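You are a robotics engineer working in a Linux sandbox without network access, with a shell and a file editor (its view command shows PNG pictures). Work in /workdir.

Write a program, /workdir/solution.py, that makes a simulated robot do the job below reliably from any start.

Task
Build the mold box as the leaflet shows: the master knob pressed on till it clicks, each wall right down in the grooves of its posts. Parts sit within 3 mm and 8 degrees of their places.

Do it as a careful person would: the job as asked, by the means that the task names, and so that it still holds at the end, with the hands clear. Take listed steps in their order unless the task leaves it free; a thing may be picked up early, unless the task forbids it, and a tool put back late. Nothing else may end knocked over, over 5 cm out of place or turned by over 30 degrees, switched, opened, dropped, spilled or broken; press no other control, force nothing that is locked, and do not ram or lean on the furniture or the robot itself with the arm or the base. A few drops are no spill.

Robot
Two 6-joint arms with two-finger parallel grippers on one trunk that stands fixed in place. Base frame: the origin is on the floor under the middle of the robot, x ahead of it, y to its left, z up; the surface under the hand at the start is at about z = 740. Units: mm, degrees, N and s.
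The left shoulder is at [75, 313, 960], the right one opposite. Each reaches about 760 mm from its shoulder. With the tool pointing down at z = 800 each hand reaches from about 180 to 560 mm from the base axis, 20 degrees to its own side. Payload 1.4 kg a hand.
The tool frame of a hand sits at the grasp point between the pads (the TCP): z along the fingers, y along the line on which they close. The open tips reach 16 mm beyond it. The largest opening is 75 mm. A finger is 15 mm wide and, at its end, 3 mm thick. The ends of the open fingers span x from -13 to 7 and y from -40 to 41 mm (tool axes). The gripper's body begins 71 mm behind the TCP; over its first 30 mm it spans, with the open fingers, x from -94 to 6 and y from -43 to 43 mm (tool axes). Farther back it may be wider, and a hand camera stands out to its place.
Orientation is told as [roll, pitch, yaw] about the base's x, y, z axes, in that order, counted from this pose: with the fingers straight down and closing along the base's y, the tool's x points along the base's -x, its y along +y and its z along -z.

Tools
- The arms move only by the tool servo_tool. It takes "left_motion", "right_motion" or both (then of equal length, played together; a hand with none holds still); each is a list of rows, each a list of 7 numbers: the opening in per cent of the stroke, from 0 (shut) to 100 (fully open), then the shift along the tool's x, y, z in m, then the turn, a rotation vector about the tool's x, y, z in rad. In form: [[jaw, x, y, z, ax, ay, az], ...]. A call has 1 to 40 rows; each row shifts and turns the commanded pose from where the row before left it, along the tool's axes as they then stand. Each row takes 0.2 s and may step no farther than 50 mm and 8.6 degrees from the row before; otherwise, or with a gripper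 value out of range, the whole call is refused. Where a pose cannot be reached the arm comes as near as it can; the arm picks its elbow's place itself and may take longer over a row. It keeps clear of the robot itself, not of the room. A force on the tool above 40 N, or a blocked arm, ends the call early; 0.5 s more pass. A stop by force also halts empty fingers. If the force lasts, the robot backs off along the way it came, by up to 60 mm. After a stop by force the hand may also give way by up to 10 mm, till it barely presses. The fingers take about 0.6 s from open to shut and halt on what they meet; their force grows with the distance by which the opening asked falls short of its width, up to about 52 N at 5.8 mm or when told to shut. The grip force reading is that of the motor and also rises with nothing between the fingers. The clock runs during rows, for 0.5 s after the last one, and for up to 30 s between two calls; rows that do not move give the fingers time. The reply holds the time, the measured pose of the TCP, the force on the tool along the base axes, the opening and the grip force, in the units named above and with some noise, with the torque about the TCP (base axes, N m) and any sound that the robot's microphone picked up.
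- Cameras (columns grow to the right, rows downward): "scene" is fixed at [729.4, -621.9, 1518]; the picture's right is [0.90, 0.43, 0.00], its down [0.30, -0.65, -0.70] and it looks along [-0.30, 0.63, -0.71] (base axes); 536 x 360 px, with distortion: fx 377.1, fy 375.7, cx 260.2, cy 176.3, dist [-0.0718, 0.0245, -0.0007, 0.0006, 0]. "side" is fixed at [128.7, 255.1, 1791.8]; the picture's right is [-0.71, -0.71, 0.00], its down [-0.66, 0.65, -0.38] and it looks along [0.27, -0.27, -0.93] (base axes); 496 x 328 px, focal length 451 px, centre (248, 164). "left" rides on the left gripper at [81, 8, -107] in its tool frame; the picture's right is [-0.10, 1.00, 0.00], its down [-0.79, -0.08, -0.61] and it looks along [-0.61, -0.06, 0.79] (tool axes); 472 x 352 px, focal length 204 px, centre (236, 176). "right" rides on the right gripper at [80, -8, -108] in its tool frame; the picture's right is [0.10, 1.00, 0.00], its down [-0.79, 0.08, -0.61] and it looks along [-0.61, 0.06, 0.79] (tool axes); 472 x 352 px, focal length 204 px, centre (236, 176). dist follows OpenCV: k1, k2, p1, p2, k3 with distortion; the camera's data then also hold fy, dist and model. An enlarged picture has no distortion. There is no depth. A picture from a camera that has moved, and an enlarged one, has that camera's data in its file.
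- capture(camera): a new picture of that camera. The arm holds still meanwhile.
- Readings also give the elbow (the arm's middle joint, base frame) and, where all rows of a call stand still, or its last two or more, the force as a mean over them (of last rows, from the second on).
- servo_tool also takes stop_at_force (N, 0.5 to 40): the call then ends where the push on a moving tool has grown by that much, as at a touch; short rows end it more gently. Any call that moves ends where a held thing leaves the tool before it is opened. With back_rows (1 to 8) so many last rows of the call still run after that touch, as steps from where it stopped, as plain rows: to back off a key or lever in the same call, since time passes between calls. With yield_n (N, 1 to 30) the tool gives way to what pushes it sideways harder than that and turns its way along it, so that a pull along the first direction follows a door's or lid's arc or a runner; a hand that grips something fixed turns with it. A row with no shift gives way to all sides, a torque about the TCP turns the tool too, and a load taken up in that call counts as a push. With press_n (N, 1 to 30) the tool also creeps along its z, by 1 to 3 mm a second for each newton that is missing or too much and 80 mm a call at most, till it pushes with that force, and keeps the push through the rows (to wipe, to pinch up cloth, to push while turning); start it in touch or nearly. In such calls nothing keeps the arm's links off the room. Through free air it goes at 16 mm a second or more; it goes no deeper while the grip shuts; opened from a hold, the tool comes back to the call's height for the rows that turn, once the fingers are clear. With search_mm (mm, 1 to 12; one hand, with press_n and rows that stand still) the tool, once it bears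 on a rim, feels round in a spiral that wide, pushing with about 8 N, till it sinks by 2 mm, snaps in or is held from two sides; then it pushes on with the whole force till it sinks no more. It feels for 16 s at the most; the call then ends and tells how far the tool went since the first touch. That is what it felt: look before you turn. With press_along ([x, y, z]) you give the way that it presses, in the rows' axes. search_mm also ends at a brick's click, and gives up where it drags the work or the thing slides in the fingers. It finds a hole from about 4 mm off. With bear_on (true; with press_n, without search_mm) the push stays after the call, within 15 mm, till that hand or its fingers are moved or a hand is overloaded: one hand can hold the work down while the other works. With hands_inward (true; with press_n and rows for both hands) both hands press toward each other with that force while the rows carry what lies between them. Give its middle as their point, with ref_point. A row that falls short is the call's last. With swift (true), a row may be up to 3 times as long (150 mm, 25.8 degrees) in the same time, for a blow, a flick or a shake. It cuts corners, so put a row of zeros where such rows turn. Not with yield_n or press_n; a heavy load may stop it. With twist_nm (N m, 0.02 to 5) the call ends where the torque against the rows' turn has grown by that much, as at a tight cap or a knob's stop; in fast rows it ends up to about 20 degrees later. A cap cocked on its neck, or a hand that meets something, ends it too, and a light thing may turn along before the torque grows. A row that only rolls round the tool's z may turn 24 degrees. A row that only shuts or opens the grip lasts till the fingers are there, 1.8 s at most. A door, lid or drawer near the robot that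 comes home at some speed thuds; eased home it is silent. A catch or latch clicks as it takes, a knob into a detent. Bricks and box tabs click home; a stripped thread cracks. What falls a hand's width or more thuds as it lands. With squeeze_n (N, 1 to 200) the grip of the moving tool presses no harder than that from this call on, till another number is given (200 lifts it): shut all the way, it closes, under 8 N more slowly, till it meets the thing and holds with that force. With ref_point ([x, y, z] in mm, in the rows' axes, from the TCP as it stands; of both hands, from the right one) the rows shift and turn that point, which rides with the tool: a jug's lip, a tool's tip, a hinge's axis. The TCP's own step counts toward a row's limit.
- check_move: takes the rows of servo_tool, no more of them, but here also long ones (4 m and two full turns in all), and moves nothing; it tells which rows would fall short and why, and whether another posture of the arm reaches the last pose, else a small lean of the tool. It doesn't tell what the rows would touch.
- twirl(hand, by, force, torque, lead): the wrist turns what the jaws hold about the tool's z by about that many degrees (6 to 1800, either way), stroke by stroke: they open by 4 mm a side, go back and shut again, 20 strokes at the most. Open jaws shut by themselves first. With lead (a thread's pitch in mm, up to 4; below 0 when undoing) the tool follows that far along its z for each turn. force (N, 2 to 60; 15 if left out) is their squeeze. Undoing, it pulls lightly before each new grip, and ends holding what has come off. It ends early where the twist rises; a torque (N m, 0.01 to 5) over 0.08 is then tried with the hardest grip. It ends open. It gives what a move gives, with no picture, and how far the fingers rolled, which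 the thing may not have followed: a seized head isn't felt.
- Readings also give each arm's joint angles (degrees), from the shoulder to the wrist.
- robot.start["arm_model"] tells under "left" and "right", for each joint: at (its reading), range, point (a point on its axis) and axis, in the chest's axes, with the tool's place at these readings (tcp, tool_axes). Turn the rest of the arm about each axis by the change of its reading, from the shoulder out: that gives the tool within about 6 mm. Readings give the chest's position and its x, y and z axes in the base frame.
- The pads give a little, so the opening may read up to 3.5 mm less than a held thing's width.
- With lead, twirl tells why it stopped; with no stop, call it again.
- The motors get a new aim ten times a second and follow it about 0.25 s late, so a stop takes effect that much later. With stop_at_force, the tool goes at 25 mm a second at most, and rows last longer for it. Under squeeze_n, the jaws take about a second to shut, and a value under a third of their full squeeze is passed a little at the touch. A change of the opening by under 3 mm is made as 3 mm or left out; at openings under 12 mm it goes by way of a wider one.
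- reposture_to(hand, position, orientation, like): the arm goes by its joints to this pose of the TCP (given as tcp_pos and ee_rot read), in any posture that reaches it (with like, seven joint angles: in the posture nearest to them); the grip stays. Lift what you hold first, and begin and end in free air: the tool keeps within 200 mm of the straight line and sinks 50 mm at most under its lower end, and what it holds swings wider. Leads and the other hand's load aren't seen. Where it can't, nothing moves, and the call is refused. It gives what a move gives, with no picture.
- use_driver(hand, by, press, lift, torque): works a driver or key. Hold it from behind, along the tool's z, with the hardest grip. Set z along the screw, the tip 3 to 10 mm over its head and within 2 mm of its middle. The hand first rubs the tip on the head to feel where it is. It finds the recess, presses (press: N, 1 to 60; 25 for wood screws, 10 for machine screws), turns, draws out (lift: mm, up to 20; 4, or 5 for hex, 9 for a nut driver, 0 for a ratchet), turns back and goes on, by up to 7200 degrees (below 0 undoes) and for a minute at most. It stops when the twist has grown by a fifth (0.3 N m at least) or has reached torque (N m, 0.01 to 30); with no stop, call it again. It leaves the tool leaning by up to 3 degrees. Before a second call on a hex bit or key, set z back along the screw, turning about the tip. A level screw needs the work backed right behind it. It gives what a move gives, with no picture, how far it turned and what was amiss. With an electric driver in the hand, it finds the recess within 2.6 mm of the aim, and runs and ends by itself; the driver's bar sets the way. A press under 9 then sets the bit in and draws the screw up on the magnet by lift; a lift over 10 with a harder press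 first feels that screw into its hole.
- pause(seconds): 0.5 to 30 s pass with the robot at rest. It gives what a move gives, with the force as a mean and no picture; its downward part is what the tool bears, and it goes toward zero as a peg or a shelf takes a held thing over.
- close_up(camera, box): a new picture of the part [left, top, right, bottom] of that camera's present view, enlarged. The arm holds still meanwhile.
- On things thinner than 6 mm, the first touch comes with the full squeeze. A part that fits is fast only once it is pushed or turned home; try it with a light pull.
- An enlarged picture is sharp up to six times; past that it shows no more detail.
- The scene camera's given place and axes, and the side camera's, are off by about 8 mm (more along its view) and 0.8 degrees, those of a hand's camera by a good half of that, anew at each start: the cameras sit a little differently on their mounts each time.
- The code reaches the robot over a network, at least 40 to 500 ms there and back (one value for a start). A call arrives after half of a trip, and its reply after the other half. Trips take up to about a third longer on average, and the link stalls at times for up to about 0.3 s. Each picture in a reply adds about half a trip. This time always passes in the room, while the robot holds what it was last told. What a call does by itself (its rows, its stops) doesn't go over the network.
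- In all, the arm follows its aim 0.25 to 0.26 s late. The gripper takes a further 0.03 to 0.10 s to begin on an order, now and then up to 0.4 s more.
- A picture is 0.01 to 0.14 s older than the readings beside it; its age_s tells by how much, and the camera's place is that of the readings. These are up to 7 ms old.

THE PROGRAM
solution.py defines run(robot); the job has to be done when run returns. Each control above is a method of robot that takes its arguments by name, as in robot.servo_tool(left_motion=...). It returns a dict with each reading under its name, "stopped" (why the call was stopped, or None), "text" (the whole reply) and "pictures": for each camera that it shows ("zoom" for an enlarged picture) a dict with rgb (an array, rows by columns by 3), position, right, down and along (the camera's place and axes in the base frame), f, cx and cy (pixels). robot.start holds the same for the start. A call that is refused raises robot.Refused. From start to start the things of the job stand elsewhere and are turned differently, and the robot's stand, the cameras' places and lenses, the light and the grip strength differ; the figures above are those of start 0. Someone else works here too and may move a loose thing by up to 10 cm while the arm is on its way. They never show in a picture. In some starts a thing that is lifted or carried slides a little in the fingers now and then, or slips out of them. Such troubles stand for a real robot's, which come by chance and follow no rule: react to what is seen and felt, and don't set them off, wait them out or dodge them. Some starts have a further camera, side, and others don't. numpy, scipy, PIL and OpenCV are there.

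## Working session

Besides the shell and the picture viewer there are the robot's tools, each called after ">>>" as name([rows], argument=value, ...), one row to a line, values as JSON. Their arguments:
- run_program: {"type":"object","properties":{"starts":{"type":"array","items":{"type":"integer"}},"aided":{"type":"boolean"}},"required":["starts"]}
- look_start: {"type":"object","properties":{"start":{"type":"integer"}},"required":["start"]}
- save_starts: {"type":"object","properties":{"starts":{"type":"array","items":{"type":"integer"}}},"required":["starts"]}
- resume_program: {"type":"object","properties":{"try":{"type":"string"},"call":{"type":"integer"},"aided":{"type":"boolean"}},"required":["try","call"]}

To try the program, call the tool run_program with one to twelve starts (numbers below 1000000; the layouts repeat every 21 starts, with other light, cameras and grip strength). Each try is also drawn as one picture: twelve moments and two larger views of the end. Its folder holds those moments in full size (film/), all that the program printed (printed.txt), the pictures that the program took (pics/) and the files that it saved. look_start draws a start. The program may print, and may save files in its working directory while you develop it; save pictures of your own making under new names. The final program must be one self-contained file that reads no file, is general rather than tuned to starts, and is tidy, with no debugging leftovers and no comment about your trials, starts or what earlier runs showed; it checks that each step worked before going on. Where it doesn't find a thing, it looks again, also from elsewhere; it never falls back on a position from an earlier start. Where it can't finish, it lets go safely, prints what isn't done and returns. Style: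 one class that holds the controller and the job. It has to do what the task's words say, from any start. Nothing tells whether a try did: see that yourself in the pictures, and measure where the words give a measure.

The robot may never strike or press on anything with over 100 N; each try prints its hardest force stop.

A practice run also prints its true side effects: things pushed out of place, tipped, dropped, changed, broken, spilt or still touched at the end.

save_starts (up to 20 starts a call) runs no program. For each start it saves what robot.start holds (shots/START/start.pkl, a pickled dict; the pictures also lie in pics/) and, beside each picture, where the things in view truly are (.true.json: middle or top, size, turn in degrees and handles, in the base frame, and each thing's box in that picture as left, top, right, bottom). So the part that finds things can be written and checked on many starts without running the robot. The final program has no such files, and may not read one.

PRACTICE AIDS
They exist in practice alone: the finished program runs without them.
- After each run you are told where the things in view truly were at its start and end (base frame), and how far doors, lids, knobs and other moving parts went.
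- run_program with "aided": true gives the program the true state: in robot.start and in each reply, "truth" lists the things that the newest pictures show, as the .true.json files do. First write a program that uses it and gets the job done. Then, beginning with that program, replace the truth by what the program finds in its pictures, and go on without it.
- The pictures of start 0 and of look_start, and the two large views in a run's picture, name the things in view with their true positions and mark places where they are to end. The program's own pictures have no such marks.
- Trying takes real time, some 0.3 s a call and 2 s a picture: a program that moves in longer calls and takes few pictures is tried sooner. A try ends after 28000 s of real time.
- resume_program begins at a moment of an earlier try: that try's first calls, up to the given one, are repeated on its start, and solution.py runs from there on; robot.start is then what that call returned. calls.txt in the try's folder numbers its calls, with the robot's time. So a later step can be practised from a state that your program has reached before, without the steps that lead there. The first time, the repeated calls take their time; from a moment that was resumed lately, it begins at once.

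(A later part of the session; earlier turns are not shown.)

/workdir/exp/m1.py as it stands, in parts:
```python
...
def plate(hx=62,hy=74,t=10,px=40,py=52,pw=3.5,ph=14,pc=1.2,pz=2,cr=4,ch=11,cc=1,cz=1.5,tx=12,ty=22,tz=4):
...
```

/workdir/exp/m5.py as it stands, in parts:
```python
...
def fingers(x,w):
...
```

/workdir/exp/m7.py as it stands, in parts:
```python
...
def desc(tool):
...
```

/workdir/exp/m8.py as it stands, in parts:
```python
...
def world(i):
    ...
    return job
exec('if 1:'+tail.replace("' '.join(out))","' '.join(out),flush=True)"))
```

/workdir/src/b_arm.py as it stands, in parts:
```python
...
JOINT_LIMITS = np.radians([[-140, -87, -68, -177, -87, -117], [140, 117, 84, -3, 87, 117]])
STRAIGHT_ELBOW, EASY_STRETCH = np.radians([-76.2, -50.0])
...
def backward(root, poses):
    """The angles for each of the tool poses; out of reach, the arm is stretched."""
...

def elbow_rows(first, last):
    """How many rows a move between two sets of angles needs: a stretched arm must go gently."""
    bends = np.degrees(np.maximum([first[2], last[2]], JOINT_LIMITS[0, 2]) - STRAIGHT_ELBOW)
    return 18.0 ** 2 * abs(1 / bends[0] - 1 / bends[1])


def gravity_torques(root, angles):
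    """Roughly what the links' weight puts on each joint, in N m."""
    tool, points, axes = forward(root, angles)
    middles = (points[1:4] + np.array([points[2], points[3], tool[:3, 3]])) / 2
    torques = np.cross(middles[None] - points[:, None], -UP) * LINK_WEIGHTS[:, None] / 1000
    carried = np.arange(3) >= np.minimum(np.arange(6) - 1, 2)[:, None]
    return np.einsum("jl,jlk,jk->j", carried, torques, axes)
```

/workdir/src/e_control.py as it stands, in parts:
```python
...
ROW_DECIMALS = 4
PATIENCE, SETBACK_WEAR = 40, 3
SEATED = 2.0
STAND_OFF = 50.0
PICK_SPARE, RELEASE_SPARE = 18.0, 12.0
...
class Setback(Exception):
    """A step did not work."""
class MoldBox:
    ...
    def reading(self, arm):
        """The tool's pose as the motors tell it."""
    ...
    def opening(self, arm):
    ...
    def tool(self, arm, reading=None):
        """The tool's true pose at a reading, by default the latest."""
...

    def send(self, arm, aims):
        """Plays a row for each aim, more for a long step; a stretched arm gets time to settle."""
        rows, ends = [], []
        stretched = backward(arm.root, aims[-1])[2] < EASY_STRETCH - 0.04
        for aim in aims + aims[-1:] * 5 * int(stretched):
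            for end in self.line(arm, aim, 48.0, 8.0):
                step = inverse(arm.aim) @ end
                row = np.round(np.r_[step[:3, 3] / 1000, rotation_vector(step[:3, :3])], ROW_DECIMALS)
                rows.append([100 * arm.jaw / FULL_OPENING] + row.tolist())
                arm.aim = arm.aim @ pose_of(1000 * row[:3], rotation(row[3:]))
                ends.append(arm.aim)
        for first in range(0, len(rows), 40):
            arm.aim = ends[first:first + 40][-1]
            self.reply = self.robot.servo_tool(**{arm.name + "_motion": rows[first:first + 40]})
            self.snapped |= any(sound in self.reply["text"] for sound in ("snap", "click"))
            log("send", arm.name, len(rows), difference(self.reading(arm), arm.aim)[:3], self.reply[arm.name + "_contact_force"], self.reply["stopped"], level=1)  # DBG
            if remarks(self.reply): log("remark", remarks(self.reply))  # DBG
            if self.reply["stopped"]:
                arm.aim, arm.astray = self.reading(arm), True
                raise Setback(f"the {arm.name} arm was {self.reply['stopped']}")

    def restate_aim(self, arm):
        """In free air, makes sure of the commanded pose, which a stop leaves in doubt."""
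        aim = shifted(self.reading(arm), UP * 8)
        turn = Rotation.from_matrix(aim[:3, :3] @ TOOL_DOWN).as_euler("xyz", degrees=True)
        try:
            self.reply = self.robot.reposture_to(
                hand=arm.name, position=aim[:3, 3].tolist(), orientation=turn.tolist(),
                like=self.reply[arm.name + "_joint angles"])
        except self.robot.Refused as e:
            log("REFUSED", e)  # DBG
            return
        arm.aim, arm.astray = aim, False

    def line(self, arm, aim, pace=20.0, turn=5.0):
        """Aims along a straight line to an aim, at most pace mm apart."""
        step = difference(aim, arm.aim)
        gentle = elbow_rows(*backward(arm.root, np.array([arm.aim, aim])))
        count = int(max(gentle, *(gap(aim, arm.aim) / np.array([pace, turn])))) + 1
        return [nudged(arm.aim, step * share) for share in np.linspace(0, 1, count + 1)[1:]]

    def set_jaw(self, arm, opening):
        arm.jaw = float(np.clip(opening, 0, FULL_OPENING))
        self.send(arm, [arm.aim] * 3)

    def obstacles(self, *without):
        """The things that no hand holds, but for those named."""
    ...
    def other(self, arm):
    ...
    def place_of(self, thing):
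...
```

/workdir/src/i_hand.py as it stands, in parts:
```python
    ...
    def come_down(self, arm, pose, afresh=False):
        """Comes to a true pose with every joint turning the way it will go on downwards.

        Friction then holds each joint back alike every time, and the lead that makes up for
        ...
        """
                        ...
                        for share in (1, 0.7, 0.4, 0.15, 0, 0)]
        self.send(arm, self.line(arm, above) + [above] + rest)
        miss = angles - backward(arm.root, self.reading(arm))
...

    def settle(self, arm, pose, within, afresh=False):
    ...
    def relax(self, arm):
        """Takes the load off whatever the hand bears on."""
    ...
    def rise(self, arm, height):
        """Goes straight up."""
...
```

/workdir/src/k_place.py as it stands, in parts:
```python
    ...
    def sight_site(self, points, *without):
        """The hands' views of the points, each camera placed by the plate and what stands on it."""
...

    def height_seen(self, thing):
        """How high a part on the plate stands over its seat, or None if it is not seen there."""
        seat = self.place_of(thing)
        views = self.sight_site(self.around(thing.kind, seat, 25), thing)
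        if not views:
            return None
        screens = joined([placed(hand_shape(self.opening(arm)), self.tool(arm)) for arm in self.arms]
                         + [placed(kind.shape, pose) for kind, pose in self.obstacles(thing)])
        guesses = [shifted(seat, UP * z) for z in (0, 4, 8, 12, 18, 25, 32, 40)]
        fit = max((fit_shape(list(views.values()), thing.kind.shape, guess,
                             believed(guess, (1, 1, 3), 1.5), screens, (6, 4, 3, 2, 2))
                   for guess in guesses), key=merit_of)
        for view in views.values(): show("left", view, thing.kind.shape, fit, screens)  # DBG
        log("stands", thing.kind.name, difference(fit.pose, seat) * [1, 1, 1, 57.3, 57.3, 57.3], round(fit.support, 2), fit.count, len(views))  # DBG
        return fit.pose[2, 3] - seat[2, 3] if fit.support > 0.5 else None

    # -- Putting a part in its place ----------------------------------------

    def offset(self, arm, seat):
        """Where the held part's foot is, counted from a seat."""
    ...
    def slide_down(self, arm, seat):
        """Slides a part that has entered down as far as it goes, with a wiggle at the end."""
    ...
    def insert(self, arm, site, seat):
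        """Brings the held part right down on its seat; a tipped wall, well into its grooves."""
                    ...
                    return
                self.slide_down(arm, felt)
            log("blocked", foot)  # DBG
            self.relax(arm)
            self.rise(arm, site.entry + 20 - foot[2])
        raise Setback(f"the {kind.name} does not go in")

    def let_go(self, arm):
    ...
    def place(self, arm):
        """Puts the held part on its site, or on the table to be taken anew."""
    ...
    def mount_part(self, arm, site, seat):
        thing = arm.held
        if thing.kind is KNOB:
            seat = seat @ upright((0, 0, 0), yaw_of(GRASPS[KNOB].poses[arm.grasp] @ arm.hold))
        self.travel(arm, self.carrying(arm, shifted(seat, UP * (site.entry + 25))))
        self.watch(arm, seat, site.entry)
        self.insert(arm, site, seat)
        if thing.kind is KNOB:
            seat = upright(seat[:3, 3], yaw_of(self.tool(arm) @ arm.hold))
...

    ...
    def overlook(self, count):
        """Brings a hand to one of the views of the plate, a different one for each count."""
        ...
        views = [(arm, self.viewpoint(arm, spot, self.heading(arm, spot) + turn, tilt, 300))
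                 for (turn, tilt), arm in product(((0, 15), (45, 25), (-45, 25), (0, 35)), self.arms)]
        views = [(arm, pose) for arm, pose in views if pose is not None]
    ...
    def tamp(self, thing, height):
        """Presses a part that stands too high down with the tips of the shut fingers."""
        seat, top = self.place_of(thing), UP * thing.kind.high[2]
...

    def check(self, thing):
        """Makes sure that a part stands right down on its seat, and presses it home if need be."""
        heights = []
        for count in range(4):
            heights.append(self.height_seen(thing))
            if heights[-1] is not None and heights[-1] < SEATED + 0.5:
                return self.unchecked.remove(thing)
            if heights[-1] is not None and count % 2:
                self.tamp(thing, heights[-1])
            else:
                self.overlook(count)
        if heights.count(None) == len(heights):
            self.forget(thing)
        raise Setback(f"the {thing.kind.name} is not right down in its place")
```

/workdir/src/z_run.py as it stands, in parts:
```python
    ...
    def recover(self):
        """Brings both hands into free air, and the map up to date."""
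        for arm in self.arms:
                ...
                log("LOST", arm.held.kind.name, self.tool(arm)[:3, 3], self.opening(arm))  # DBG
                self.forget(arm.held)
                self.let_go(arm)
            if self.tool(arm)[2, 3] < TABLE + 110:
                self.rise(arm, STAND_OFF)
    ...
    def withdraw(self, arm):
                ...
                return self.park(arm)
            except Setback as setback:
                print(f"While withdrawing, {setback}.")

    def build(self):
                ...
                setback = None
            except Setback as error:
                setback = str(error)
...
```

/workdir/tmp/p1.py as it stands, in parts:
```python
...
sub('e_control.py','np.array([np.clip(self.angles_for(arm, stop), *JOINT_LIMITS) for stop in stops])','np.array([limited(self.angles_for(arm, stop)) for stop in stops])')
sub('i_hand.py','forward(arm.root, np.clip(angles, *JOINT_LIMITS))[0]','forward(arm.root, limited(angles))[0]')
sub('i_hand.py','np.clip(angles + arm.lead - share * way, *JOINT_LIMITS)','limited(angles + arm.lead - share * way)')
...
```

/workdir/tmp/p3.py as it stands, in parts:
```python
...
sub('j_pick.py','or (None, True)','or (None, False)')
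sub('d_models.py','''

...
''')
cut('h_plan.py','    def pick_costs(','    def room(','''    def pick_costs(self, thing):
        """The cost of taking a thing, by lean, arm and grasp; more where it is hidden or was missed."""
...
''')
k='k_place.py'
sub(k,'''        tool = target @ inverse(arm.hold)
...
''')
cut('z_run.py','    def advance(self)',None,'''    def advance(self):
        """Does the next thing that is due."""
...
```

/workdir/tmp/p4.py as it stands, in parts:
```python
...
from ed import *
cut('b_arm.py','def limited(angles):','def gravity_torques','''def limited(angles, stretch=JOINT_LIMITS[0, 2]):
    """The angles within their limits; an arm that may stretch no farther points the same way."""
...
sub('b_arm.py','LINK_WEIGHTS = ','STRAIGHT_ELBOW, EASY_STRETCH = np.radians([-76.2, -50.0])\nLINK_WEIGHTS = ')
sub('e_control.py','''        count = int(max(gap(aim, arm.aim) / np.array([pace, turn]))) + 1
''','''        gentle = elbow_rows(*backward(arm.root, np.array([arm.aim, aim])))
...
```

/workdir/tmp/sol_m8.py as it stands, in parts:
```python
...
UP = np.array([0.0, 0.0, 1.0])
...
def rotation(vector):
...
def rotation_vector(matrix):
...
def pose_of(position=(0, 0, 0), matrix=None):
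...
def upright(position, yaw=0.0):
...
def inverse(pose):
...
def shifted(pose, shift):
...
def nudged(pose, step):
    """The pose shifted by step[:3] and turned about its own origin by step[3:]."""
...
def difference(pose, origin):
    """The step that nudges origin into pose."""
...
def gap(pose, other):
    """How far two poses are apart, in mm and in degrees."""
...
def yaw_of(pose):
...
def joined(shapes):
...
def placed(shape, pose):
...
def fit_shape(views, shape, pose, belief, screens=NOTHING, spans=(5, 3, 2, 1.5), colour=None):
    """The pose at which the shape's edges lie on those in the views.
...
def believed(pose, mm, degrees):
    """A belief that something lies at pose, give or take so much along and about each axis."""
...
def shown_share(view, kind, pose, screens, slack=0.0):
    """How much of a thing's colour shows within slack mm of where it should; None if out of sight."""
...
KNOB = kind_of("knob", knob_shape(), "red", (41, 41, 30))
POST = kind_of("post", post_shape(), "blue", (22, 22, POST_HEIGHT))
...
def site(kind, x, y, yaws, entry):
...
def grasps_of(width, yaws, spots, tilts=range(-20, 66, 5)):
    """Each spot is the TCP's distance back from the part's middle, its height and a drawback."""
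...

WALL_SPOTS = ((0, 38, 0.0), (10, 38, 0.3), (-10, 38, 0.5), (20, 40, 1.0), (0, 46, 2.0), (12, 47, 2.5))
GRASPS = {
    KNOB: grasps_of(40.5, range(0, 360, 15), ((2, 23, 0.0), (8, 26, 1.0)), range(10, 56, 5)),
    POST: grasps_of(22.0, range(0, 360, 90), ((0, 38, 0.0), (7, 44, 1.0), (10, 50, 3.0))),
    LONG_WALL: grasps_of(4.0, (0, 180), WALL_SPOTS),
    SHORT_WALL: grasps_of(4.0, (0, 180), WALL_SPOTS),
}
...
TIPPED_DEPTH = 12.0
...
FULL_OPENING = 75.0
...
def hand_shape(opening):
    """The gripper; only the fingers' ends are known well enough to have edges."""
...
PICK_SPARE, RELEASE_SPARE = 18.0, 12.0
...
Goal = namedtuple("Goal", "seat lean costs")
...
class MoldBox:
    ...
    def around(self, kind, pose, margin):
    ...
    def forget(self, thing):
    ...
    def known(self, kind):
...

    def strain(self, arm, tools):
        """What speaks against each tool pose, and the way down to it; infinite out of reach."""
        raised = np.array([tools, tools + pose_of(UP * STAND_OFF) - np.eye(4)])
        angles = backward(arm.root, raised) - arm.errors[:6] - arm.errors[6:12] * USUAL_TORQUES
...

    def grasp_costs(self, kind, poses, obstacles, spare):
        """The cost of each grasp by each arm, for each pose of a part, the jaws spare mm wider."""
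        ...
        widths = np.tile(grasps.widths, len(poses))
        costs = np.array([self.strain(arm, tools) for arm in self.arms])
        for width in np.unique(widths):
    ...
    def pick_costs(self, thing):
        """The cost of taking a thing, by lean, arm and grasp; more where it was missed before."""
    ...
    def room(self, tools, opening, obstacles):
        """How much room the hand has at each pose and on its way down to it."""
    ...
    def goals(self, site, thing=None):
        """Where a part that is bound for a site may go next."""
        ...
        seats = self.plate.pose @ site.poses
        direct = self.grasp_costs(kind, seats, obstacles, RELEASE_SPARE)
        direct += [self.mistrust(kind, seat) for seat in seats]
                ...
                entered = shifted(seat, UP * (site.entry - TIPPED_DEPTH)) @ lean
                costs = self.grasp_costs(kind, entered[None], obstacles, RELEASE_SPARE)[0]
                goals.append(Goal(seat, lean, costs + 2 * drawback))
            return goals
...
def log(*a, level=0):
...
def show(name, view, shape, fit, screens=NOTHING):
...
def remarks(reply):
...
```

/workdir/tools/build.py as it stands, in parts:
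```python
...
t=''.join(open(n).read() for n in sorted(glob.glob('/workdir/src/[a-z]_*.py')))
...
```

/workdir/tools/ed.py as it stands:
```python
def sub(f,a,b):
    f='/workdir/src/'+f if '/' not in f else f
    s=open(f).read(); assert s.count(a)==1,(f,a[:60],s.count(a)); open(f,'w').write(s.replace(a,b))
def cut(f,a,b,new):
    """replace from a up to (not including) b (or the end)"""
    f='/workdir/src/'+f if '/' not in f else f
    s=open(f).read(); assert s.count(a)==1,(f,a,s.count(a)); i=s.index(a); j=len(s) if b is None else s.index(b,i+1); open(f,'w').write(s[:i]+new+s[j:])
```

View /workdir/tmp/a.png

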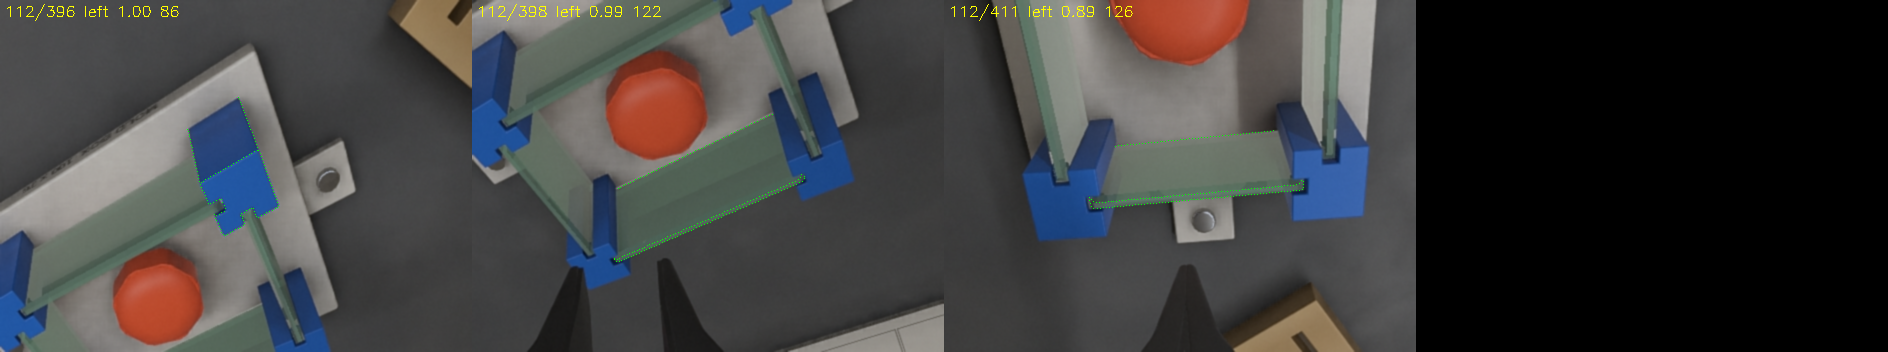

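```bash
cd /workdir && python3 - <<'E'
import sys; sys.path.insert(0,'tools')
from ed import *
cut('k_place.py','    def height_seen(self','    # -- Putting a part in its place','''    def height_seen(self, thing):
        """How high a part on the plate stands over its seat, or None if it is not seen there."""
        kind, seat = thing.kind, self.place_of(thing)
        views = list(self.sight_site(self.around(kind, seat, 25), thing).values())
        screens = joined([placed(hand_shape(self.opening(arm)), self.tool(arm)) for arm in self.arms]
                         + [placed(other.shape, pose) for other, pose in self.obstacles(thing)])
        guesses = [shifted(seat, UP * z) for z in (0, 4, 8, 12, 18, 25, 32, 40)]
        fit = max((fit_shape(views, kind.shape, guess, believed(guess, (1, 1, 3), 1.5), screens,
                             (6, 4, 3, 2, 2)) for guess in guesses), key=merit_of)
        shown = any((shown_share(view, kind, fit.pose, screens) or 0) > 0.35 for view in views)
        for view in views: show("left", view, kind.shape, fit, screens)  # DBG
        log("stands", kind.name, difference(fit.pose, seat) * [1, 1, 1, 57.3, 57.3, 57.3], round(fit.support, 2), fit.count, len(views), shown)  # DBG
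        return fit.pose[2, 3] - seat[2, 3] if shown and fit.support > 0.4 and fit.count > 50 else None

''')
sub('k_place.py','((0, 15), (45, 25), (-45, 25), (0, 35))','((0, 35), (45, 35), (-45, 35), (0, 15))')
sub('k_place.py','''        """Presses a part that stands too high down with the tips of the shut fingers."""''','''        """Presses a part down with the tips of the shut fingers; returns how high it then stands."""''')
sub('k_place.py','''        self.slide_down(arm, felt)
        self.relax(arm)
        self.rise(arm, STAND_OFF)
''','''        self.slide_down(arm, felt)
        height = self.offset(arm, felt)[2]
        self.relax(arm)
        self.rise(arm, STAND_OFF)
        return height
''')
cut('k_place.py','    def check(self, thing):',None,'''    def check(self, thing):
        """Makes sure that a part stands right down on its seat, and presses it home if need be."""
        sightings = 0
        for count in range(1, 5):
            height = self.height_seen(thing)
            if height is not None:
                sightings += 1
                if height < FLUSH or sightings > 1 and abs(self.tamp(thing, height)) < FLUSH:
                    return self.unchecked.remove(thing)
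            self.overlook(count)
        if not sightings:
            self.forget(thing)
        raise Setback(f"the {thing.kind.name} is not right down in its place")
''')
sub('e_control.py','SEATED = 2.0\n','SEATED, FLUSH = 2.0, 2.5\n')
sub('k_place.py','''        if thing.kind is KNOB:
            seat = upright(seat[:3, 3], yaw_of(self.tool(arm) @ arm.hold))
        thing.pose, thing.on = inverse(self.plate.pose) @ seat, self.plate
        self.unchecked.append(thing)
        self.let_go(arm)
''','''        self.leave_on_site(arm)

    def leave_on_site(self, arm):
        """Maps the hand's part on its site, to be checked there, and lets go."""
        thing, pose = arm.held, inverse(self.plate.pose) @ self.tool(arm) @ arm.hold
        thing.pose = upright((0, 0, 0), yaw_of(pose)) if thing.kind is KNOB else arm.site.poses[0]
        thing.on = self.plate
        self.unchecked.append(thing)
        self.let_go(arm)
''')
sub('z_run.py','''                self.forget(arm.held)
                self.let_go(arm)
''','''                if gap(self.tool(arm) @ arm.hold, self.plate.pose @ arm.site.poses[0])[0] < 70:
                    self.leave_on_site(arm)
                else:
                    self.forget(arm.held)
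                    self.let_go(arm)
''')
sub('z_run.py','''        """Brings both hands into free air, and the map up to date."""''','''        """Brings both hands into free air; a part lost over its site may have fallen into place."""''')
cut('e_control.py','    def send(self','    def restate_aim','''    def send(self, arm, aims):
        """Plays a row for each aim, more for a long step; a stretched arm gets time to settle."""
        rows, ends = [], [arm.aim]
        stretched = backward(arm.root, aims[-1])[2] < EASY_STRETCH - 0.04
        for aim in aims + aims[-1:] * 5 * int(stretched):
            for end in line(arm.root, ends[-1], aim, 48.0, 8.0):
                step = inverse(ends[-1]) @ end
                row = np.round(np.r_[step[:3, 3] / 1000, rotation_vector(step[:3, :3])], ROW_DECIMALS)
                rows.append([100 * arm.jaw / FULL_OPENING] + row.tolist())
                ends.append(ends[-1] @ pose_of(1000 * row[:3], rotation(row[3:])))
        for first in range(0, len(rows), 40):
            self.reply = self.robot.servo_tool(**{arm.name + "_motion": rows[first:first + 40]})
            arm.aim = ends[first:first + 41][-1]
            self.snapped |= any(sound in self.reply["text"] for sound in ("snap", "click"))
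            log("send", arm.name, len(rows), difference(self.reading(arm), arm.aim)[:3], self.reply[arm.name + "_contact_force"], self.reply["stopped"], level=1)  # DBG
            if remarks(self.reply): log("remark", remarks(self.reply))  # DBG
            if self.reply["stopped"]:
                arm.aim, arm.astray = self.reading(arm), True
                raise Setback(f"the {arm.name} arm was {self.reply['stopped']}")

''')
cut('e_control.py','    def line(self','    def set_jaw','')
sub('e_control.py','''        except self.robot.Refused as e:
            log("REFUSED", e)  # DBG
            return
''','''        except self.robot.Refused:
            log("REFUSED")  # DBG
            return
''')
sub('i_hand.py','self.line(arm, above)','line(arm.root, arm.aim, above, 20.0, 5.0)')
cut('b_arm.py','def elbow_rows','def gravity_torques','''def line(root, start, end, mm, degrees):
    """Tool poses along a straight line, at most so far apart; closer where the arm is stretched."""
    elbows = np.maximum(backward(root, np.array([start, end]))[:, 2], JOINT_LIMITS[0, 2])
    gentle = np.ptp(18.0 ** 2 / np.degrees(elbows - STRAIGHT_ELBOW))
    count = int(max(gentle, *(gap(end, start) / np.array([mm, degrees])))) + 1
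    step = difference(end, start)
    return [nudged(start, step * share) for share in np.linspace(0, 1, count + 1)[1:]]


''')
sub('z_run.py','''            except Setback as setback:
                print''','''            except (Setback, self.robot.Refused) as setback:
                print''')
sub('z_run.py','except Setback as error:','except (Setback, self.robot.Refused) as error:')
E
grep -n "self.line\|elbow_rows" src/*; grep -E "FAIL" tmp/m8.txt; grep -c . tmp/m8.txt; python3 - <<'E'
import re,collections
d=collections.defaultdict(list)
for l in open('/workdir/tmp/m8.txt').read().splitlines()[1:]:
    c=[int(x) for x in re.findall(r'\((\d+)\)',l)]; d[l.split()[0]].append(max(c+[0]))
print(dict(d))
E
```

```text
src/k_place.py:176:            self.enter(arm, self.line_up(arm, seat, site.entry + 5), site.entry)
19 8s post FAIL
49
{'13': [15, 16, 16, 18, 17, 14, 15], '18': [25, 22, 21, 20, 25, 24, 22], '19': [15, 20, 15, 19, 24, 19, 0], '4': [0, 0, 4, 0, 0, 0, 4], '9': [7, 5, 6, 5, 6, 0, 5], '15': [0, 0, 0, 4, 0, 0, 5], '7': [5, 0, 5, 4, 0, 0]}
```

```bash
cd /workdir && pkill -f m8.py; python3 - <<'E'
import sys; sys.path.insert(0,'tools')
from ed import *
sub('h_plan.py','''    def strain(self, arm, tools):
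        """What speaks against each tool pose, and the way down to it; infinite out of reach."""
        raised = np.array([tools, tools + pose_of(UP * STAND_OFF) - np.eye(4)])''','''    def strain(self, arm, tools, lift=STAND_OFF):
        """What speaks against each tool pose, and the way down to it; infinite out of reach."""
        raised = np.array([tools, tools + pose_of(UP * lift) - np.eye(4)])''')
sub('h_plan.py','def grasp_costs(self, kind, poses, obstacles, spare):','def grasp_costs(self, kind, poses, obstacles, spare, lift=35.0):')
sub('h_plan.py','self.strain(arm, tools) for arm','self.strain(arm, tools, lift) for arm')
sub('h_plan.py','self.grasp_costs(kind, seats, obstacles, RELEASE_SPARE)','self.grasp_costs(kind, seats, obstacles, RELEASE_SPARE, site.entry + 10)')
sub('h_plan.py','''                costs = self.grasp_costs(kind, entered[None], obstacles, RELEASE_SPARE)[0]
                goals.append(Goal(seat, lean, costs + 2 * drawback))''','''                costs = self.grasp_costs(kind, entered[None], obstacles, RELEASE_SPARE,
                                         TIPPED_DEPTH + 10)
                goals.append(Goal(seat, lean, costs[0] + 2 * drawback))''')
sub('d_models.py','''    POST: grasps_of(22.0, range(0, 360, 90), ((0, 38, 0.0), (7, 44, 1.0), (10, 50, 3.0))),''','''    POST: grasps_of(22.0, range(0, 360, 90), POST_SPOTS),''')
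sub('d_models.py','''WALL_SPOTS = (''','''POST_SPOTS = ((0, 38, 0.0), (7, 44, 1.0), (10, 50, 3.0), (16, 50, 14.0))
WALL_SPOTS = (''')
E
python3 tools/build.py; cp solution.py tmp/sol_m8.py; (BRIEF=1 OMP_NUM_THREADS=1 nohup python3 exp/m8.py $(for k in 1 2 3 4 5 6 7 8 9 10 11 12; do echo 13 18 19 ; done) > tmp/m8.txt 2>&1 &) ; sleep 200; cat tmp/m8.txt
```

```text
2023 lines
22 [1.   0.47 0.43 1.79 1.37 1.37] [-0.01 -0.79 -1.33  0.49  0.3   0.35]
13 10s lR 88/35>90 E-52,-46 sL -92/55~3>0 (16) E-77,-54
18 9s kR -4/35>45 E-26,-52 lL -94/55>-90~6 (20) E-26,-76
19 11s pL -80/25>-90 E12,-50 pR 58/40>0 E19,-51 pR 19/60>60* (15) E-54,60
13 10s pR -86/45>0 E-52,-7 sL -92/55~3>0 (15) E-77,-55
18 9s lL -94/55>-90~6 (20) E-22,-76
19 10s pR 12/45>90 E-51,-18 pR 20/60>60* (14) E-52,60
13 10s pR -86/40>0 E-51,-15 sL -92/60~1>0 (14) E-77,-43
18 10s kR 26/35>45 E-18,-50 pR 104/40>0 (4) E-25,-55 pL -65/35>-90 E-51,-27 lL -95/55>-90~6 (19) E-26,-77
19 11s pR 18/60>60* (15) E-54,59
13 10s pR 1/25>90 E-51,-46 pR 4/35>90 E-25,-56 sL -93/55~3>0 (15) E-76,-53
18 10s pR 103/40>0 E-20,-51 pR 25/30>90 E5,-50 lL -94/55>-90~6 (18) E-21,-76
19 10s pL -80/25>-90 E13,-52 post FAIL
13 10s pR -84/35>0 E-51,-20 sL -91/55~3>0 (19) E-76,-53
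18 10s pR 102/40>0 E-19,-54 lL -95/55>-90~6 (19) E-25,-76
19 11s pR 20/60>60* (19) E-62,59
13 10s pR 5/35>90 E-26,-57 lR 89/30>90 (4) E-52,-47 sL -91/55~3>0 (14) E-77,-52
18 9s pR 102/40>0 (4) E-19,-57 pL -66/35>-90 E-53,-28 lL -93/55>-90~6 (19) E-24,-77
19 11s pR 17/60>60* (20) E-64,59
13 10s sL -90/60~1>0 (16) E-76,-45
```

```bash
cd /workdir && pkill -f m8.py; python3 - <<'E'
import sys; sys.path.insert(0,'tools')
from ed import *
sub('h_plan.py','tools, lift=STAND_OFF):','tools):')
sub('h_plan.py','UP * lift','UP * STAND_OFF')
sub('h_plan.py',', lift=35.0):','):')
sub('h_plan.py','tools, lift) for arm','tools) for arm')
sub('h_plan.py',', site.entry + 10)',')')
sub('h_plan.py','''RELEASE_SPARE,
                                         TIPPED_DEPTH + 10)''','RELEASE_SPARE)')
E
python3 tools/build.py; cp solution.py tmp/sol_m8.py; cat > tmp/q5.py <<'E'
s=open('/workdir/exp/m8.py').read(); exec(s[:s.index("exec('if 1:'")])
for k in range(14):
    job=world(19); far=max(job.known(POST),key=lambda t:t.pose[0,3]); job.things=[t for t in job.things if t.kind not in (POST,KNOB) or t is far]
    arm=job.arms[0]; G=GRASPS[POST]; tools=far.pose@G.poses
    st=job.strain(arm,tools); rm=job.room(tools,40,job.obstacles(far)); c=job.pick_costs(far)[0,0]
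    idx=[i for i in range(len(tools)) if np.isfinite(st[i])]
    print(far.pose[:2,3].round(),np.degrees(arm.errors[1:4]).round(1),round(c.min()),' '.join(f"{desc(tools[i]).split('/')[1]}@{np.hypot(*G.poses[i][:2,3]):.0f}:{st[i]:.0f},{rm[i]:.0f}" for i in idx))
E
python3 tmp/q5.py | cut -c1-200
```

```text
2022 lines
22 [1.   0.47 0.43 1.79 1.37 1.37] [-0.01 -0.79 -1.33  0.49  0.3   0.35]
[ 749. -109.] [-0.5 -1.5  3.1] 5 60@0:6,-8 65@0:2,-20 60@7:2,-2 65@7:2,-14 60@10:2,4 65@10:2,-8 55@16:6,8 60@16:2,4 65@16:2,-8
[ 759. -111.] [-0.1 -1.2  2.9] 9 65@0:5,-20 60@7:10,-2 65@7:2,-14 60@10:7,4 65@10:2,-8 60@16:3,4 65@16:2,-8
[ 755. -110.] [-0.5 -1.9  0.7] 7 65@0:3,-20 60@7:6,-2 65@7:3,-14 60@10:4,4 65@10:3,-8 60@16:2,4 65@16:3,-8
[ 756. -112.] [-0.4 -2.3  1.3] 6 65@0:3,-20 60@7:5,-2 65@7:2,-14 60@10:4,4 65@10:2,-8 60@16:2,4 65@16:2,-8
[ 755. -106.] [-0.9 -1.2 -2.6] 7 65@0:3,-20 60@7:6,-2 65@7:2,-14 60@10:4,4 65@10:2,-8 60@16:2,4 65@16:2,-8
[ 754. -112.] [-0.5 -1.6 -0.1] 6 60@0:12,-8 65@0:3,-20 60@7:4,-2 65@7:2,-14 60@10:3,4 65@10:2,-8 60@16:2,4 65@16:2,-8
[ 756. -108.] [-0.5 -1.5  3.1] 7 65@0:3,-20 60@7:6,-2 65@7:2,-14 60@10:4,4 65@10:2,-8 60@16:2,4 65@16:2,-8
[ 752. -104.] [-0.3 -1.7  1.1] 6 60@0:13,-8 65@0:3,-20 60@7:4,-2 65@7:3,-14 60@10:3,4 65@10:3,-8 60@16:2,4 65@16:3,-8
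[ 755. -110.] [-1.  -1.3  0.7] 7 65@0:3,-20 60@7:6,-2 65@7:3,-14 60@10:4,4 65@10:3,-8 60@16:2,4 65@16:3,-8
[ 761. -110.] [-0.7 -1.7  0.7] 12 65@0:6,-20 65@7:3,-14 60@10:9,4 65@10:2,-8 60@16:4,4 65@16:2,-8
[ 768. -109.] [-0.7 -1.7  0.7] 19 65@7:6,-14 65@10:4,-8 60@16:11,4 65@16:2,-8Traceback (most recent call last):
  File "/workdir/tmp/q5.py", line 7, in <module>
    print(far.pose[:2,3].round(),np.degrees(arm.errors[1:4]).round(1),round(c.min()),' '.join(f"{desc(tools[i]).split('/')[1]}@{np.hypot(*G.poses[i][:2,3]):.0f}:{st[i]:.0f},{rm[i]:.0f}" for i in idx))
                                                                      ~~~~~^^^^^^^^^
OverflowError: cannot convert float infinity to integer
```

>>> run_program(starts=[118,139,123,144,124,145,121,122,120,125,128,129])

```text
start 118: the program ran to its end; ended at 810 s after 407 calls; force stops 0; side effects: none; picture: runs/034_start118/film.png
truly, at the start (base frame, mm): corner post middle [377.0, -230.0, 765.0], turned 110.0 degrees; corner post middle [627.0, -224.0, 765.0], turned 0.0 degrees; corner post middle [465.0, -398.0, 765.0], turned -92.0 degrees; corner post middle [583.0, -510.0, 765.0], turned 95.0 degrees; long mold wall middle [472.0, 114.0, 769.0], turned -92.0 degrees; short mold wall middle [516.0, 113.0, 769.0], turned -92.0 degrees; long mold wall middle [560.0, 111.0, 769.0], turned -92.0 degrees; short mold wall middle [604.0, 110.0, 769.0], turned -92.0 degrees; master knob middle [498.0, -280.0, 755.0], turned 166.0 degrees; wall holder middle [538.0, 112.0, 748.0], turned -92.0 degrees
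truly, at the end (base frame, mm): corner post middle [559.0, -48.0, 777.0], turned 179.0 degrees; corner post middle [479.0, -152.0, 777.0], turned 0.0 degrees; corner post middle [479.0, -48.0, 777.0], turned -90.0 degrees; corner post middle [559.0, -152.0, 777.0], turned 90.0 degrees; long mold wall middle [559.0, -99.0, 777.0], turned -90.0 degrees; short mold wall middle [519.0, -48.0, 777.0], turned 0.0 degrees; long mold wall middle [479.0, -99.0, 777.0], turned -90.0 degrees; short mold wall middle [519.0, -152.0, 777.0], turned 0.0 degrees; master knob middle [519.0, -100.0, 767.0], turned 153.0 degrees
wear [4, 3, 3, 3, 3, 3, 3, 3, 3, 10]
The mold box is built.

start 139: the program ran to its end; ended at 715 s after 406 calls; force stops 0; side effects: none; picture: runs/034_start139/film.png
truly, at the start (base frame, mm): corner post middle [377.0, -230.0, 765.0], turned 110.0 degrees; corner post middle [627.0, -224.0, 765.0], turned 0.0 degrees; corner post middle [465.0, -398.0, 765.0], turned -92.0 degrees; corner post middle [583.0, -510.0, 765.0], turned 95.0 degrees; long mold wall middle [472.0, 114.0, 769.0], turned -92.0 degrees; short mold wall middle [516.0, 113.0, 769.0], turned -92.0 degrees; long mold wall middle [560.0, 111.0, 769.0], turned -92.0 degrees; short mold wall middle [604.0, 110.0, 769.0], turned -92.0 degrees; master knob middle [498.0, -280.0, 755.0], turned 166.0 degrees; wall holder middle [538.0, 112.0, 748.0], turned -92.0 degrees
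truly, at the end (base frame, mm): corner post middle [559.0, -48.0, 777.0], turned 180.0 degrees; corner post middle [479.0, -152.0, 777.0], turned 3.0 degrees; corner post middle [479.0, -48.0, 777.0], turned -90.0 degrees; corner post middle [559.0, -152.0, 777.0], turned 90.0 degrees; long mold wall middle [559.0, -100.0, 777.0], turned -90.0 degrees; short mold wall middle [519.0, -48.0, 777.0], turned 0.0 degrees; long mold wall middle [479.0, -99.0, 777.0], turned -91.0 degrees; short mold wall middle [520.0, -151.0, 777.0], turned 0.0 degrees; master knob middle [519.0, -100.0, 767.0], turned 153.0 degrees
wear [4, 3, 3, 3, 3, 3, 3, 3, 3, 10]
The mold box is built.

start 123: the program ran to its end; ended at 783 s after 413 calls; force stops 0; side effects: none; picture: runs/034_start123/film.png
truly, at the start (base frame, mm): corner post middle [441.0, -9.0, 765.0], turned 151.0 degrees; corner post middle [501.0, -121.0, 765.0], turned -65.0 degrees; corner post middle [498.0, -231.0, 765.0], turned -167.0 degrees; corner post middle [673.0, -318.0, 765.0], turned -97.0 degrees; long mold wall middle [422.0, 231.0, 769.0], turned -95.0 degrees; short mold wall middle [466.0, 227.0, 769.0], turned -95.0 degrees; long mold wall middle [510.0, 223.0, 769.0], turned -95.0 degrees; short mold wall middle [554.0, 219.0, 769.0], turned -95.0 degrees; master knob middle [595.0, -104.0, 755.0], turned 72.0 degrees; wall holder middle [488.0, 225.0, 748.0], turned -95.0 degrees
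truly, at the end (base frame, mm): corner post middle [609.0, 102.0, 777.0], turned 178.0 degrees; corner post middle [529.0, -2.0, 777.0], turned 1.0 degrees; corner post middle [609.0, -2.0, 777.0], turned 90.0 degrees; corner post middle [529.0, 102.0, 777.0], turned -90.0 degrees; long mold wall middle [529.0, 51.0, 777.0], turned -90.0 degrees; short mold wall middle [570.0, -2.0, 777.0], turned 0.0 degrees; long mold wall middle [609.0, 50.0, 777.0], turned -90.0 degrees; short mold wall middle [569.0, 102.0, 777.0], turned 0.0 degrees; master knob middle [569.0, 50.0, 767.0], turned 153.0 degrees; wall holder middle [486.0, 226.0, 748.0], turned -95.0 degrees
wear [4, 3, 3, 3, 3, 3, 3, 3, 3, 10]
The mold box is built.

start 144: the program ran to its end; ended at 778 s after 404 calls; force stops 0; side effects: none; picture: runs/034_start144/film.png
truly, at the start (base frame, mm): corner post middle [441.0, -9.0, 765.0], turned 151.0 degrees; corner post middle [501.0, -121.0, 765.0], turned -65.0 degrees; corner post middle [498.0, -231.0, 765.0], turned -167.0 degrees; corner post middle [673.0, -318.0, 765.0], turned -97.0 degrees; long mold wall middle [422.0, 231.0, 769.0], turned -95.0 degrees; short mold wall middle [466.0, 227.0, 769.0], turned -95.0 degrees; long mold wall middle [510.0, 223.0, 769.0], turned -95.0 degrees; short mold wall middle [554.0, 219.0, 769.0], turned -95.0 degrees; master knob middle [595.0, -104.0, 755.0], turned 72.0 degrees; wall holder middle [488.0, 225.0, 748.0], turned -95.0 degrees
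truly, at the end (base frame, mm): corner post middle [609.0, 102.0, 777.0], turned 180.0 degrees; corner post middle [529.0, -2.0, 777.0], turned 1.0 degrees; corner post middle [609.0, -2.0, 777.0], turned 87.0 degrees; corner post middle [529.0, 102.0, 777.0], turned -90.0 degrees; long mold wall middle [529.0, 50.0, 777.0], turned -90.0 degrees; short mold wall middle [569.0, -1.0, 777.0], turned 0.0 degrees; long mold wall middle [609.0, 51.0, 777.0], turned -90.0 degrees; short mold wall middle [569.0, 102.0, 777.0], turned 0.0 degrees; master knob middle [569.0, 50.0, 767.0], turned 152.0 degrees; wall holder middle [485.0, 226.0, 748.0], turned -95.0 degrees
wear [4, 3, 3, 3, 3, 3, 3, 3, 3, 10]
The mold box is built.

start 124: the program ran to its end; ended at 985 s after 546 calls; force stops 1, the hardest at 40 N; side effects: none; picture: runs/034_start124/film.png
truly, at the start (base frame, mm): corner post middle [395.0, 54.0, 765.0], turned -170.0 degrees; corner post middle [485.0, -167.0, 765.0], turned 148.0 degrees; corner post middle [703.0, -136.0, 765.0], turned -77.0 degrees; corner post middle [758.0, -108.0, 765.0], turned -160.0 degrees; long mold wall middle [381.0, 371.0, 769.0], turned -124.0 degrees; short mold wall middle [417.0, 347.0, 769.0], turned -124.0 degrees; long mold wall middle [454.0, 322.0, 769.0], turned -124.0 degrees; short mold wall middle [491.0, 298.0, 769.0], turned -124.0 degrees; master knob middle [531.0, -38.0, 755.0], turned -93.0 degrees; wall holder middle [436.0, 334.0, 748.0], turned -124.0 degrees
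truly, at the end (base frame, mm): corner post middle [559.0, 152.0, 777.0], turned 178.0 degrees; corner post middle [559.0, 48.0, 777.0], turned 87.0 degrees; corner post middle [479.0, 48.0, 777.0], turned 3.0 degrees; corner post middle [479.0, 152.0, 777.0], turned -90.0 degrees; long mold wall middle [479.0, 101.0, 777.0], turned 90.0 degrees; short mold wall middle [519.0, 153.0, 777.0], turned -180.0 degrees; long mold wall middle [559.0, 101.0, 777.0], turned 90.0 degrees; short mold wall middle [519.0, 49.0, 777.0], turned 180.0 degrees; master knob middle [519.0, 100.0, 767.0], turned -88.0 degrees; wall holder middle [434.0, 336.0, 748.0], turned -124.0 degrees
wear [7, 3, 3, 3, 20, 3, 3, 3, 3, 10]
The mold box is built.

start 145: the program ran to its end; ended at 920 s after 461 calls; force stops 0; side effects: none; picture: runs/034_start145/film.png
truly, at the start (base frame, mm): corner post middle [395.0, 54.0, 765.0], turned -170.0 degrees; corner post middle [485.0, -167.0, 765.0], turned 148.0 degrees; corner post middle [703.0, -136.0, 765.0], turned -77.0 degrees; corner post middle [758.0, -108.0, 765.0], turned -160.0 degrees; long mold wall middle [381.0, 371.0, 769.0], turned -124.0 degrees; short mold wall middle [417.0, 347.0, 769.0], turned -124.0 degrees; long mold wall middle [454.0, 322.0, 769.0], turned -124.0 degrees; short mold wall middle [491.0, 298.0, 769.0], turned -124.0 degrees; master knob middle [531.0, -38.0, 755.0], turned -93.0 degrees; wall holder middle [436.0, 334.0, 748.0], turned -124.0 degrees
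truly, at the end (base frame, mm): corner post middle [559.0, 152.0, 777.0], turned 179.0 degrees; corner post middle [559.0, 48.0, 777.0], turned 88.0 degrees; corner post middle [479.0, 48.0, 777.0], turned 2.0 degrees; corner post middle [479.0, 152.0, 777.0], turned -89.0 degrees; long mold wall middle [559.0, 101.0, 777.0], turned 90.0 degrees; short mold wall middle [519.0, 152.0, 777.0], turned 180.0 degrees; long mold wall middle [479.0, 101.0, 777.0], turned 90.0 degrees; short mold wall middle [519.0, 49.0, 777.0], turned -180.0 degrees; master knob middle [519.0, 100.0, 767.0], turned -118.0 degrees; wall holder middle [434.0, 336.0, 748.0], turned -124.0 degrees
wear [4, 3, 3, 3, 8, 3, 3, 3, 3, 10]
The mold box is built.

start 121: the program ran to its end; ended at 894 s after 474 calls; force stops 0; side effects: none; picture: runs/034_start121/film.png
truly, at the start (base frame, mm): corner post middle [392.0, 96.0, 765.0], turned 3.0 degrees; corner post middle [541.0, -134.0, 765.0], turned 33.0 degrees; corner post middle [423.0, -257.0, 765.0], turned 14.0 degrees; corner post middle [419.0, -334.0, 765.0], turned -139.0 degrees; long mold wall middle [389.0, 317.0, 769.0], turned -57.0 degrees; short mold wall middle [426.0, 341.0, 769.0], turned -57.0 degrees; long mold wall middle [463.0, 365.0, 769.0], turned -57.0 degrees; short mold wall middle [499.0, 389.0, 769.0], turned -57.0 degrees; master knob middle [657.0, -34.0, 755.0], turned 164.0 degrees; wall holder middle [444.0, 353.0, 748.0], turned -57.0 degrees
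truly, at the end (base frame, mm): corner post middle [479.0, 152.0, 777.0], turned -90.0 degrees; corner post middle [559.0, 48.0, 777.0], turned 87.0 degrees; corner post middle [559.0, 152.0, 777.0], turned 178.0 degrees; corner post middle [479.0, 48.0, 777.0], turned 3.0 degrees; long mold wall middle [559.0, 101.0, 777.0], turned -89.0 degrees; short mold wall middle [519.0, 49.0, 777.0], turned 0.0 degrees; long mold wall middle [479.0, 100.0, 777.0], turned -90.0 degrees; short mold wall middle [519.0, 152.0, 777.0], turned 0.0 degrees; master knob middle [519.0, 100.0, 767.0], turned -178.0 degrees; wall holder middle [443.0, 352.0, 748.0], turned -57.0 degrees
wear [4, 3, 5, 3, 3, 3, 3, 3, 3, 10]
The mold box is built.

start 122: the program ran to its end; ended at 832 s after 414 calls; force stops 0; side effects: none; picture: runs/034_start122/film.png
truly, at the start (base frame, mm): corner post middle [454.0, -194.0, 765.0], turned -91.0 degrees; corner post middle [498.0, -250.0, 765.0], turned -139.0 degrees; corner post middle [667.0, -180.0, 765.0], turned -23.0 degrees; corner post middle [575.0, -374.0, 765.0], turned -64.0 degrees; long mold wall middle [372.0, 139.0, 769.0], turned -72.0 degrees; short mold wall middle [414.0, 152.0, 769.0], turned -72.0 degrees; long mold wall middle [455.0, 166.0, 769.0], turned -72.0 degrees; short mold wall middle [497.0, 179.0, 769.0], turned -72.0 degrees; master knob middle [581.0, -153.0, 755.0], turned -121.0 degrees; wall holder middle [434.0, 159.0, 748.0], turned -72.0 degrees
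truly, at the end (base frame, mm): corner post middle [479.0, -52.0, 777.0], turned 3.0 degrees; corner post middle [559.0, 52.0, 777.0], turned -180.0 degrees; corner post middle [559.0, -52.0, 777.0], turned 90.0 degrees; corner post middle [479.0, 52.0, 777.0], turned -89.0 degrees; long mold wall middle [559.0, 1.0, 777.0], turned -90.0 degrees; short mold wall middle [519.0, 53.0, 777.0], turned 0.0 degrees; long mold wall middle [479.0, 1.0, 777.0], turned -91.0 degrees; short mold wall middle [520.0, -51.0, 777.0], turned 0.0 degrees; master knob middle [519.0, 0.0, 767.0], turned -118.0 degrees; wall holder middle [429.0, 158.0, 748.0], turned -73.0 degrees
wear [7, 3, 3, 3, 3, 3, 3, 3, 3, 10]
The mold box is built.

start 120: the program ran to its end; ended at 672 s after 412 calls; force stops 0; side effects: none; picture: runs/034_start120/film.png
truly, at the start (base frame, mm): corner post middle [477.0, -108.0, 765.0], turned -155.0 degrees; corner post middle [421.0, -110.0, 765.0], turned -139.0 degrees; corner post middle [629.0, -193.0, 765.0], turned 13.0 degrees; corner post middle [489.0, -217.0, 765.0], turned 164.0 degrees; long mold wall middle [431.0, 210.0, 769.0], turned -84.0 degrees; short mold wall middle [475.0, 214.0, 769.0], turned -84.0 degrees; long mold wall middle [519.0, 219.0, 769.0], turned -84.0 degrees; short mold wall middle [562.0, 224.0, 769.0], turned -84.0 degrees; master knob middle [548.0, -121.0, 755.0], turned 166.0 degrees; wall holder middle [497.0, 217.0, 748.0], turned -84.0 degrees
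truly, at the end (base frame, mm): corner post middle [559.0, 102.0, 777.0], turned 177.0 degrees; corner post middle [479.0, 102.0, 777.0], turned -88.0 degrees; corner post middle [479.0, -2.0, 777.0], turned 3.0 degrees; corner post middle [559.0, -2.0, 777.0], turned 89.0 degrees; long mold wall middle [479.0, 50.0, 777.0], turned -91.0 degrees; short mold wall middle [519.0, 102.0, 777.0], turned 0.0 degrees; long mold wall middle [559.0, 50.0, 777.0], turned -90.0 degrees; short mold wall middle [519.0, -2.0, 777.0], turned 0.0 degrees; master knob middle [519.0, 50.0, 767.0], turned 151.0 degrees; wall holder middle [497.0, 217.0, 748.0], turned -83.0 degrees
wear [4, 3, 3, 3, 3, 3, 3, 3, 3, 10]
The mold box is built.

start 125: the program ran to its end; ended at 769 s after 467 calls; force stops 0; side effects: none; picture: runs/034_start125/film.png
truly, at the start (base frame, mm): corner post middle [458.0, -146.0, 765.0], turned 20.0 degrees; corner post middle [595.0, -186.0, 765.0], turned -162.0 degrees; corner post middle [601.0, -294.0, 765.0], turned 150.0 degrees; corner post middle [544.0, -362.0, 765.0], turned 76.0 degrees; long mold wall middle [360.0, 275.0, 769.0], turned -109.0 degrees; short mold wall middle [402.0, 261.0, 769.0], turned -109.0 degrees; long mold wall middle [443.0, 247.0, 769.0], turned -109.0 degrees; short mold wall middle [485.0, 233.0, 769.0], turned -109.0 degrees; master knob middle [542.0, -83.0, 755.0], turned -97.0 degrees; wall holder middle [422.0, 254.0, 748.0], turned -109.0 degrees
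truly, at the end (base frame, mm): corner post middle [479.0, 102.0, 777.0], turned -90.0 degrees; corner post middle [559.0, 102.0, 777.0], turned 179.0 degrees; corner post middle [559.0, -2.0, 777.0], turned 89.0 degrees; corner post middle [479.0, -2.0, 777.0], turned 2.0 degrees; long mold wall middle [559.0, 51.0, 777.0], turned 90.0 degrees; short mold wall middle [518.0, 103.0, 777.0], turned -180.0 degrees; long mold wall middle [479.0, 51.0, 777.0], turned 90.0 degrees; short mold wall middle [519.0, -1.0, 777.0], turned 180.0 degrees; master knob middle [519.0, 50.0, 767.0], turned -118.0 degrees; wall holder middle [417.0, 256.0, 748.0], turned -109.0 degrees
wear [4, 3, 5, 3, 3, 3, 3, 3, 3, 10]
The mold box is built.

start 128: the program ran to its end; ended at 754 s after 418 calls; force stops 0; side effects: none; picture: runs/034_start128/film.png
truly, at the start (base frame, mm): corner post middle [393.0, -33.0, 765.0], turned 162.0 degrees; corner post middle [458.0, -128.0, 765.0], turned -143.0 degrees; corner post middle [510.0, -342.0, 765.0], turned 30.0 degrees; corner post middle [610.0, -270.0, 765.0], turned -127.0 degrees; long mold wall middle [374.0, 216.0, 769.0], turned -57.0 degrees; short mold wall middle [411.0, 239.0, 769.0], turned -57.0 degrees; long mold wall middle [448.0, 263.0, 769.0], turned -57.0 degrees; short mold wall middle [485.0, 287.0, 769.0], turned -57.0 degrees; master knob middle [620.0, -124.0, 755.0], turned -33.0 degrees; wall holder middle [430.0, 251.0, 748.0], turned -57.0 degrees
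truly, at the end (base frame, mm): corner post middle [559.0, 52.0, 777.0], turned 179.0 degrees; corner post middle [479.0, -52.0, 777.0], turned 3.0 degrees; corner post middle [559.0, -52.0, 777.0], turned 90.0 degrees; corner post middle [479.0, 52.0, 777.0], turned -90.0 degrees; long mold wall middle [559.0, 0.0, 777.0], turned -90.0 degrees; short mold wall middle [519.0, 52.0, 777.0], turned 0.0 degrees; long mold wall middle [479.0, 1.0, 777.0], turned -90.0 degrees; short mold wall middle [520.0, -51.0, 777.0], turned 0.0 degrees; master knob middle [519.0, 0.0, 767.0], turned -28.0 degrees; wall holder middle [427.0, 250.0, 748.0], turned -57.0 degrees
wear [4, 3, 3, 3, 3, 3, 3, 3, 3, 10]
The mold box is built.

start 129: the program ran to its end; ended at 791 s after 399 calls; force stops 0; side effects: none; picture: runs/034_start129/film.png
truly, at the start (base frame, mm): corner post middle [422.0, -189.0, 765.0], turned -74.0 degrees; corner post middle [639.0, -326.0, 765.0], turned 65.0 degrees; corner post middle [692.0, -248.0, 765.0], turned 51.0 degrees; corner post middle [469.0, -277.0, 765.0], turned -26.0 degrees; long mold wall middle [365.0, 149.0, 769.0], turned -91.0 degrees; short mold wall middle [409.0, 148.0, 769.0], turned -91.0 degrees; long mold wall middle [453.0, 148.0, 769.0], turned -91.0 degrees; short mold wall middle [497.0, 147.0, 769.0], turned -91.0 degrees; master knob middle [562.0, -213.0, 755.0], turned 121.0 degrees; wall holder middle [431.0, 148.0, 748.0], turned -91.0 degrees
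truly, at the end (base frame, mm): corner post middle [559.0, 2.0, 777.0], turned 177.0 degrees; corner post middle [559.0, -102.0, 777.0], turned 88.0 degrees; corner post middle [479.0, -102.0, 777.0], turned 0.0 degrees; corner post middle [479.0, 2.0, 777.0], turned -90.0 degrees; long mold wall middle [559.0, -50.0, 777.0], turned -90.0 degrees; short mold wall middle [519.0, -101.0, 777.0], turned -180.0 degrees; long mold wall middle [479.0, -50.0, 777.0], turned -90.0 degrees; short mold wall middle [519.0, 2.0, 777.0], turned 0.0 degrees; master knob middle [519.0, -50.0, 767.0], turned 107.0 degrees; wall holder middle [426.0, 148.0, 748.0], turned -90.0 degrees
wear [4, 3, 3, 3, 3, 3, 3, 3, 3, 10]
The mold box is built.
```

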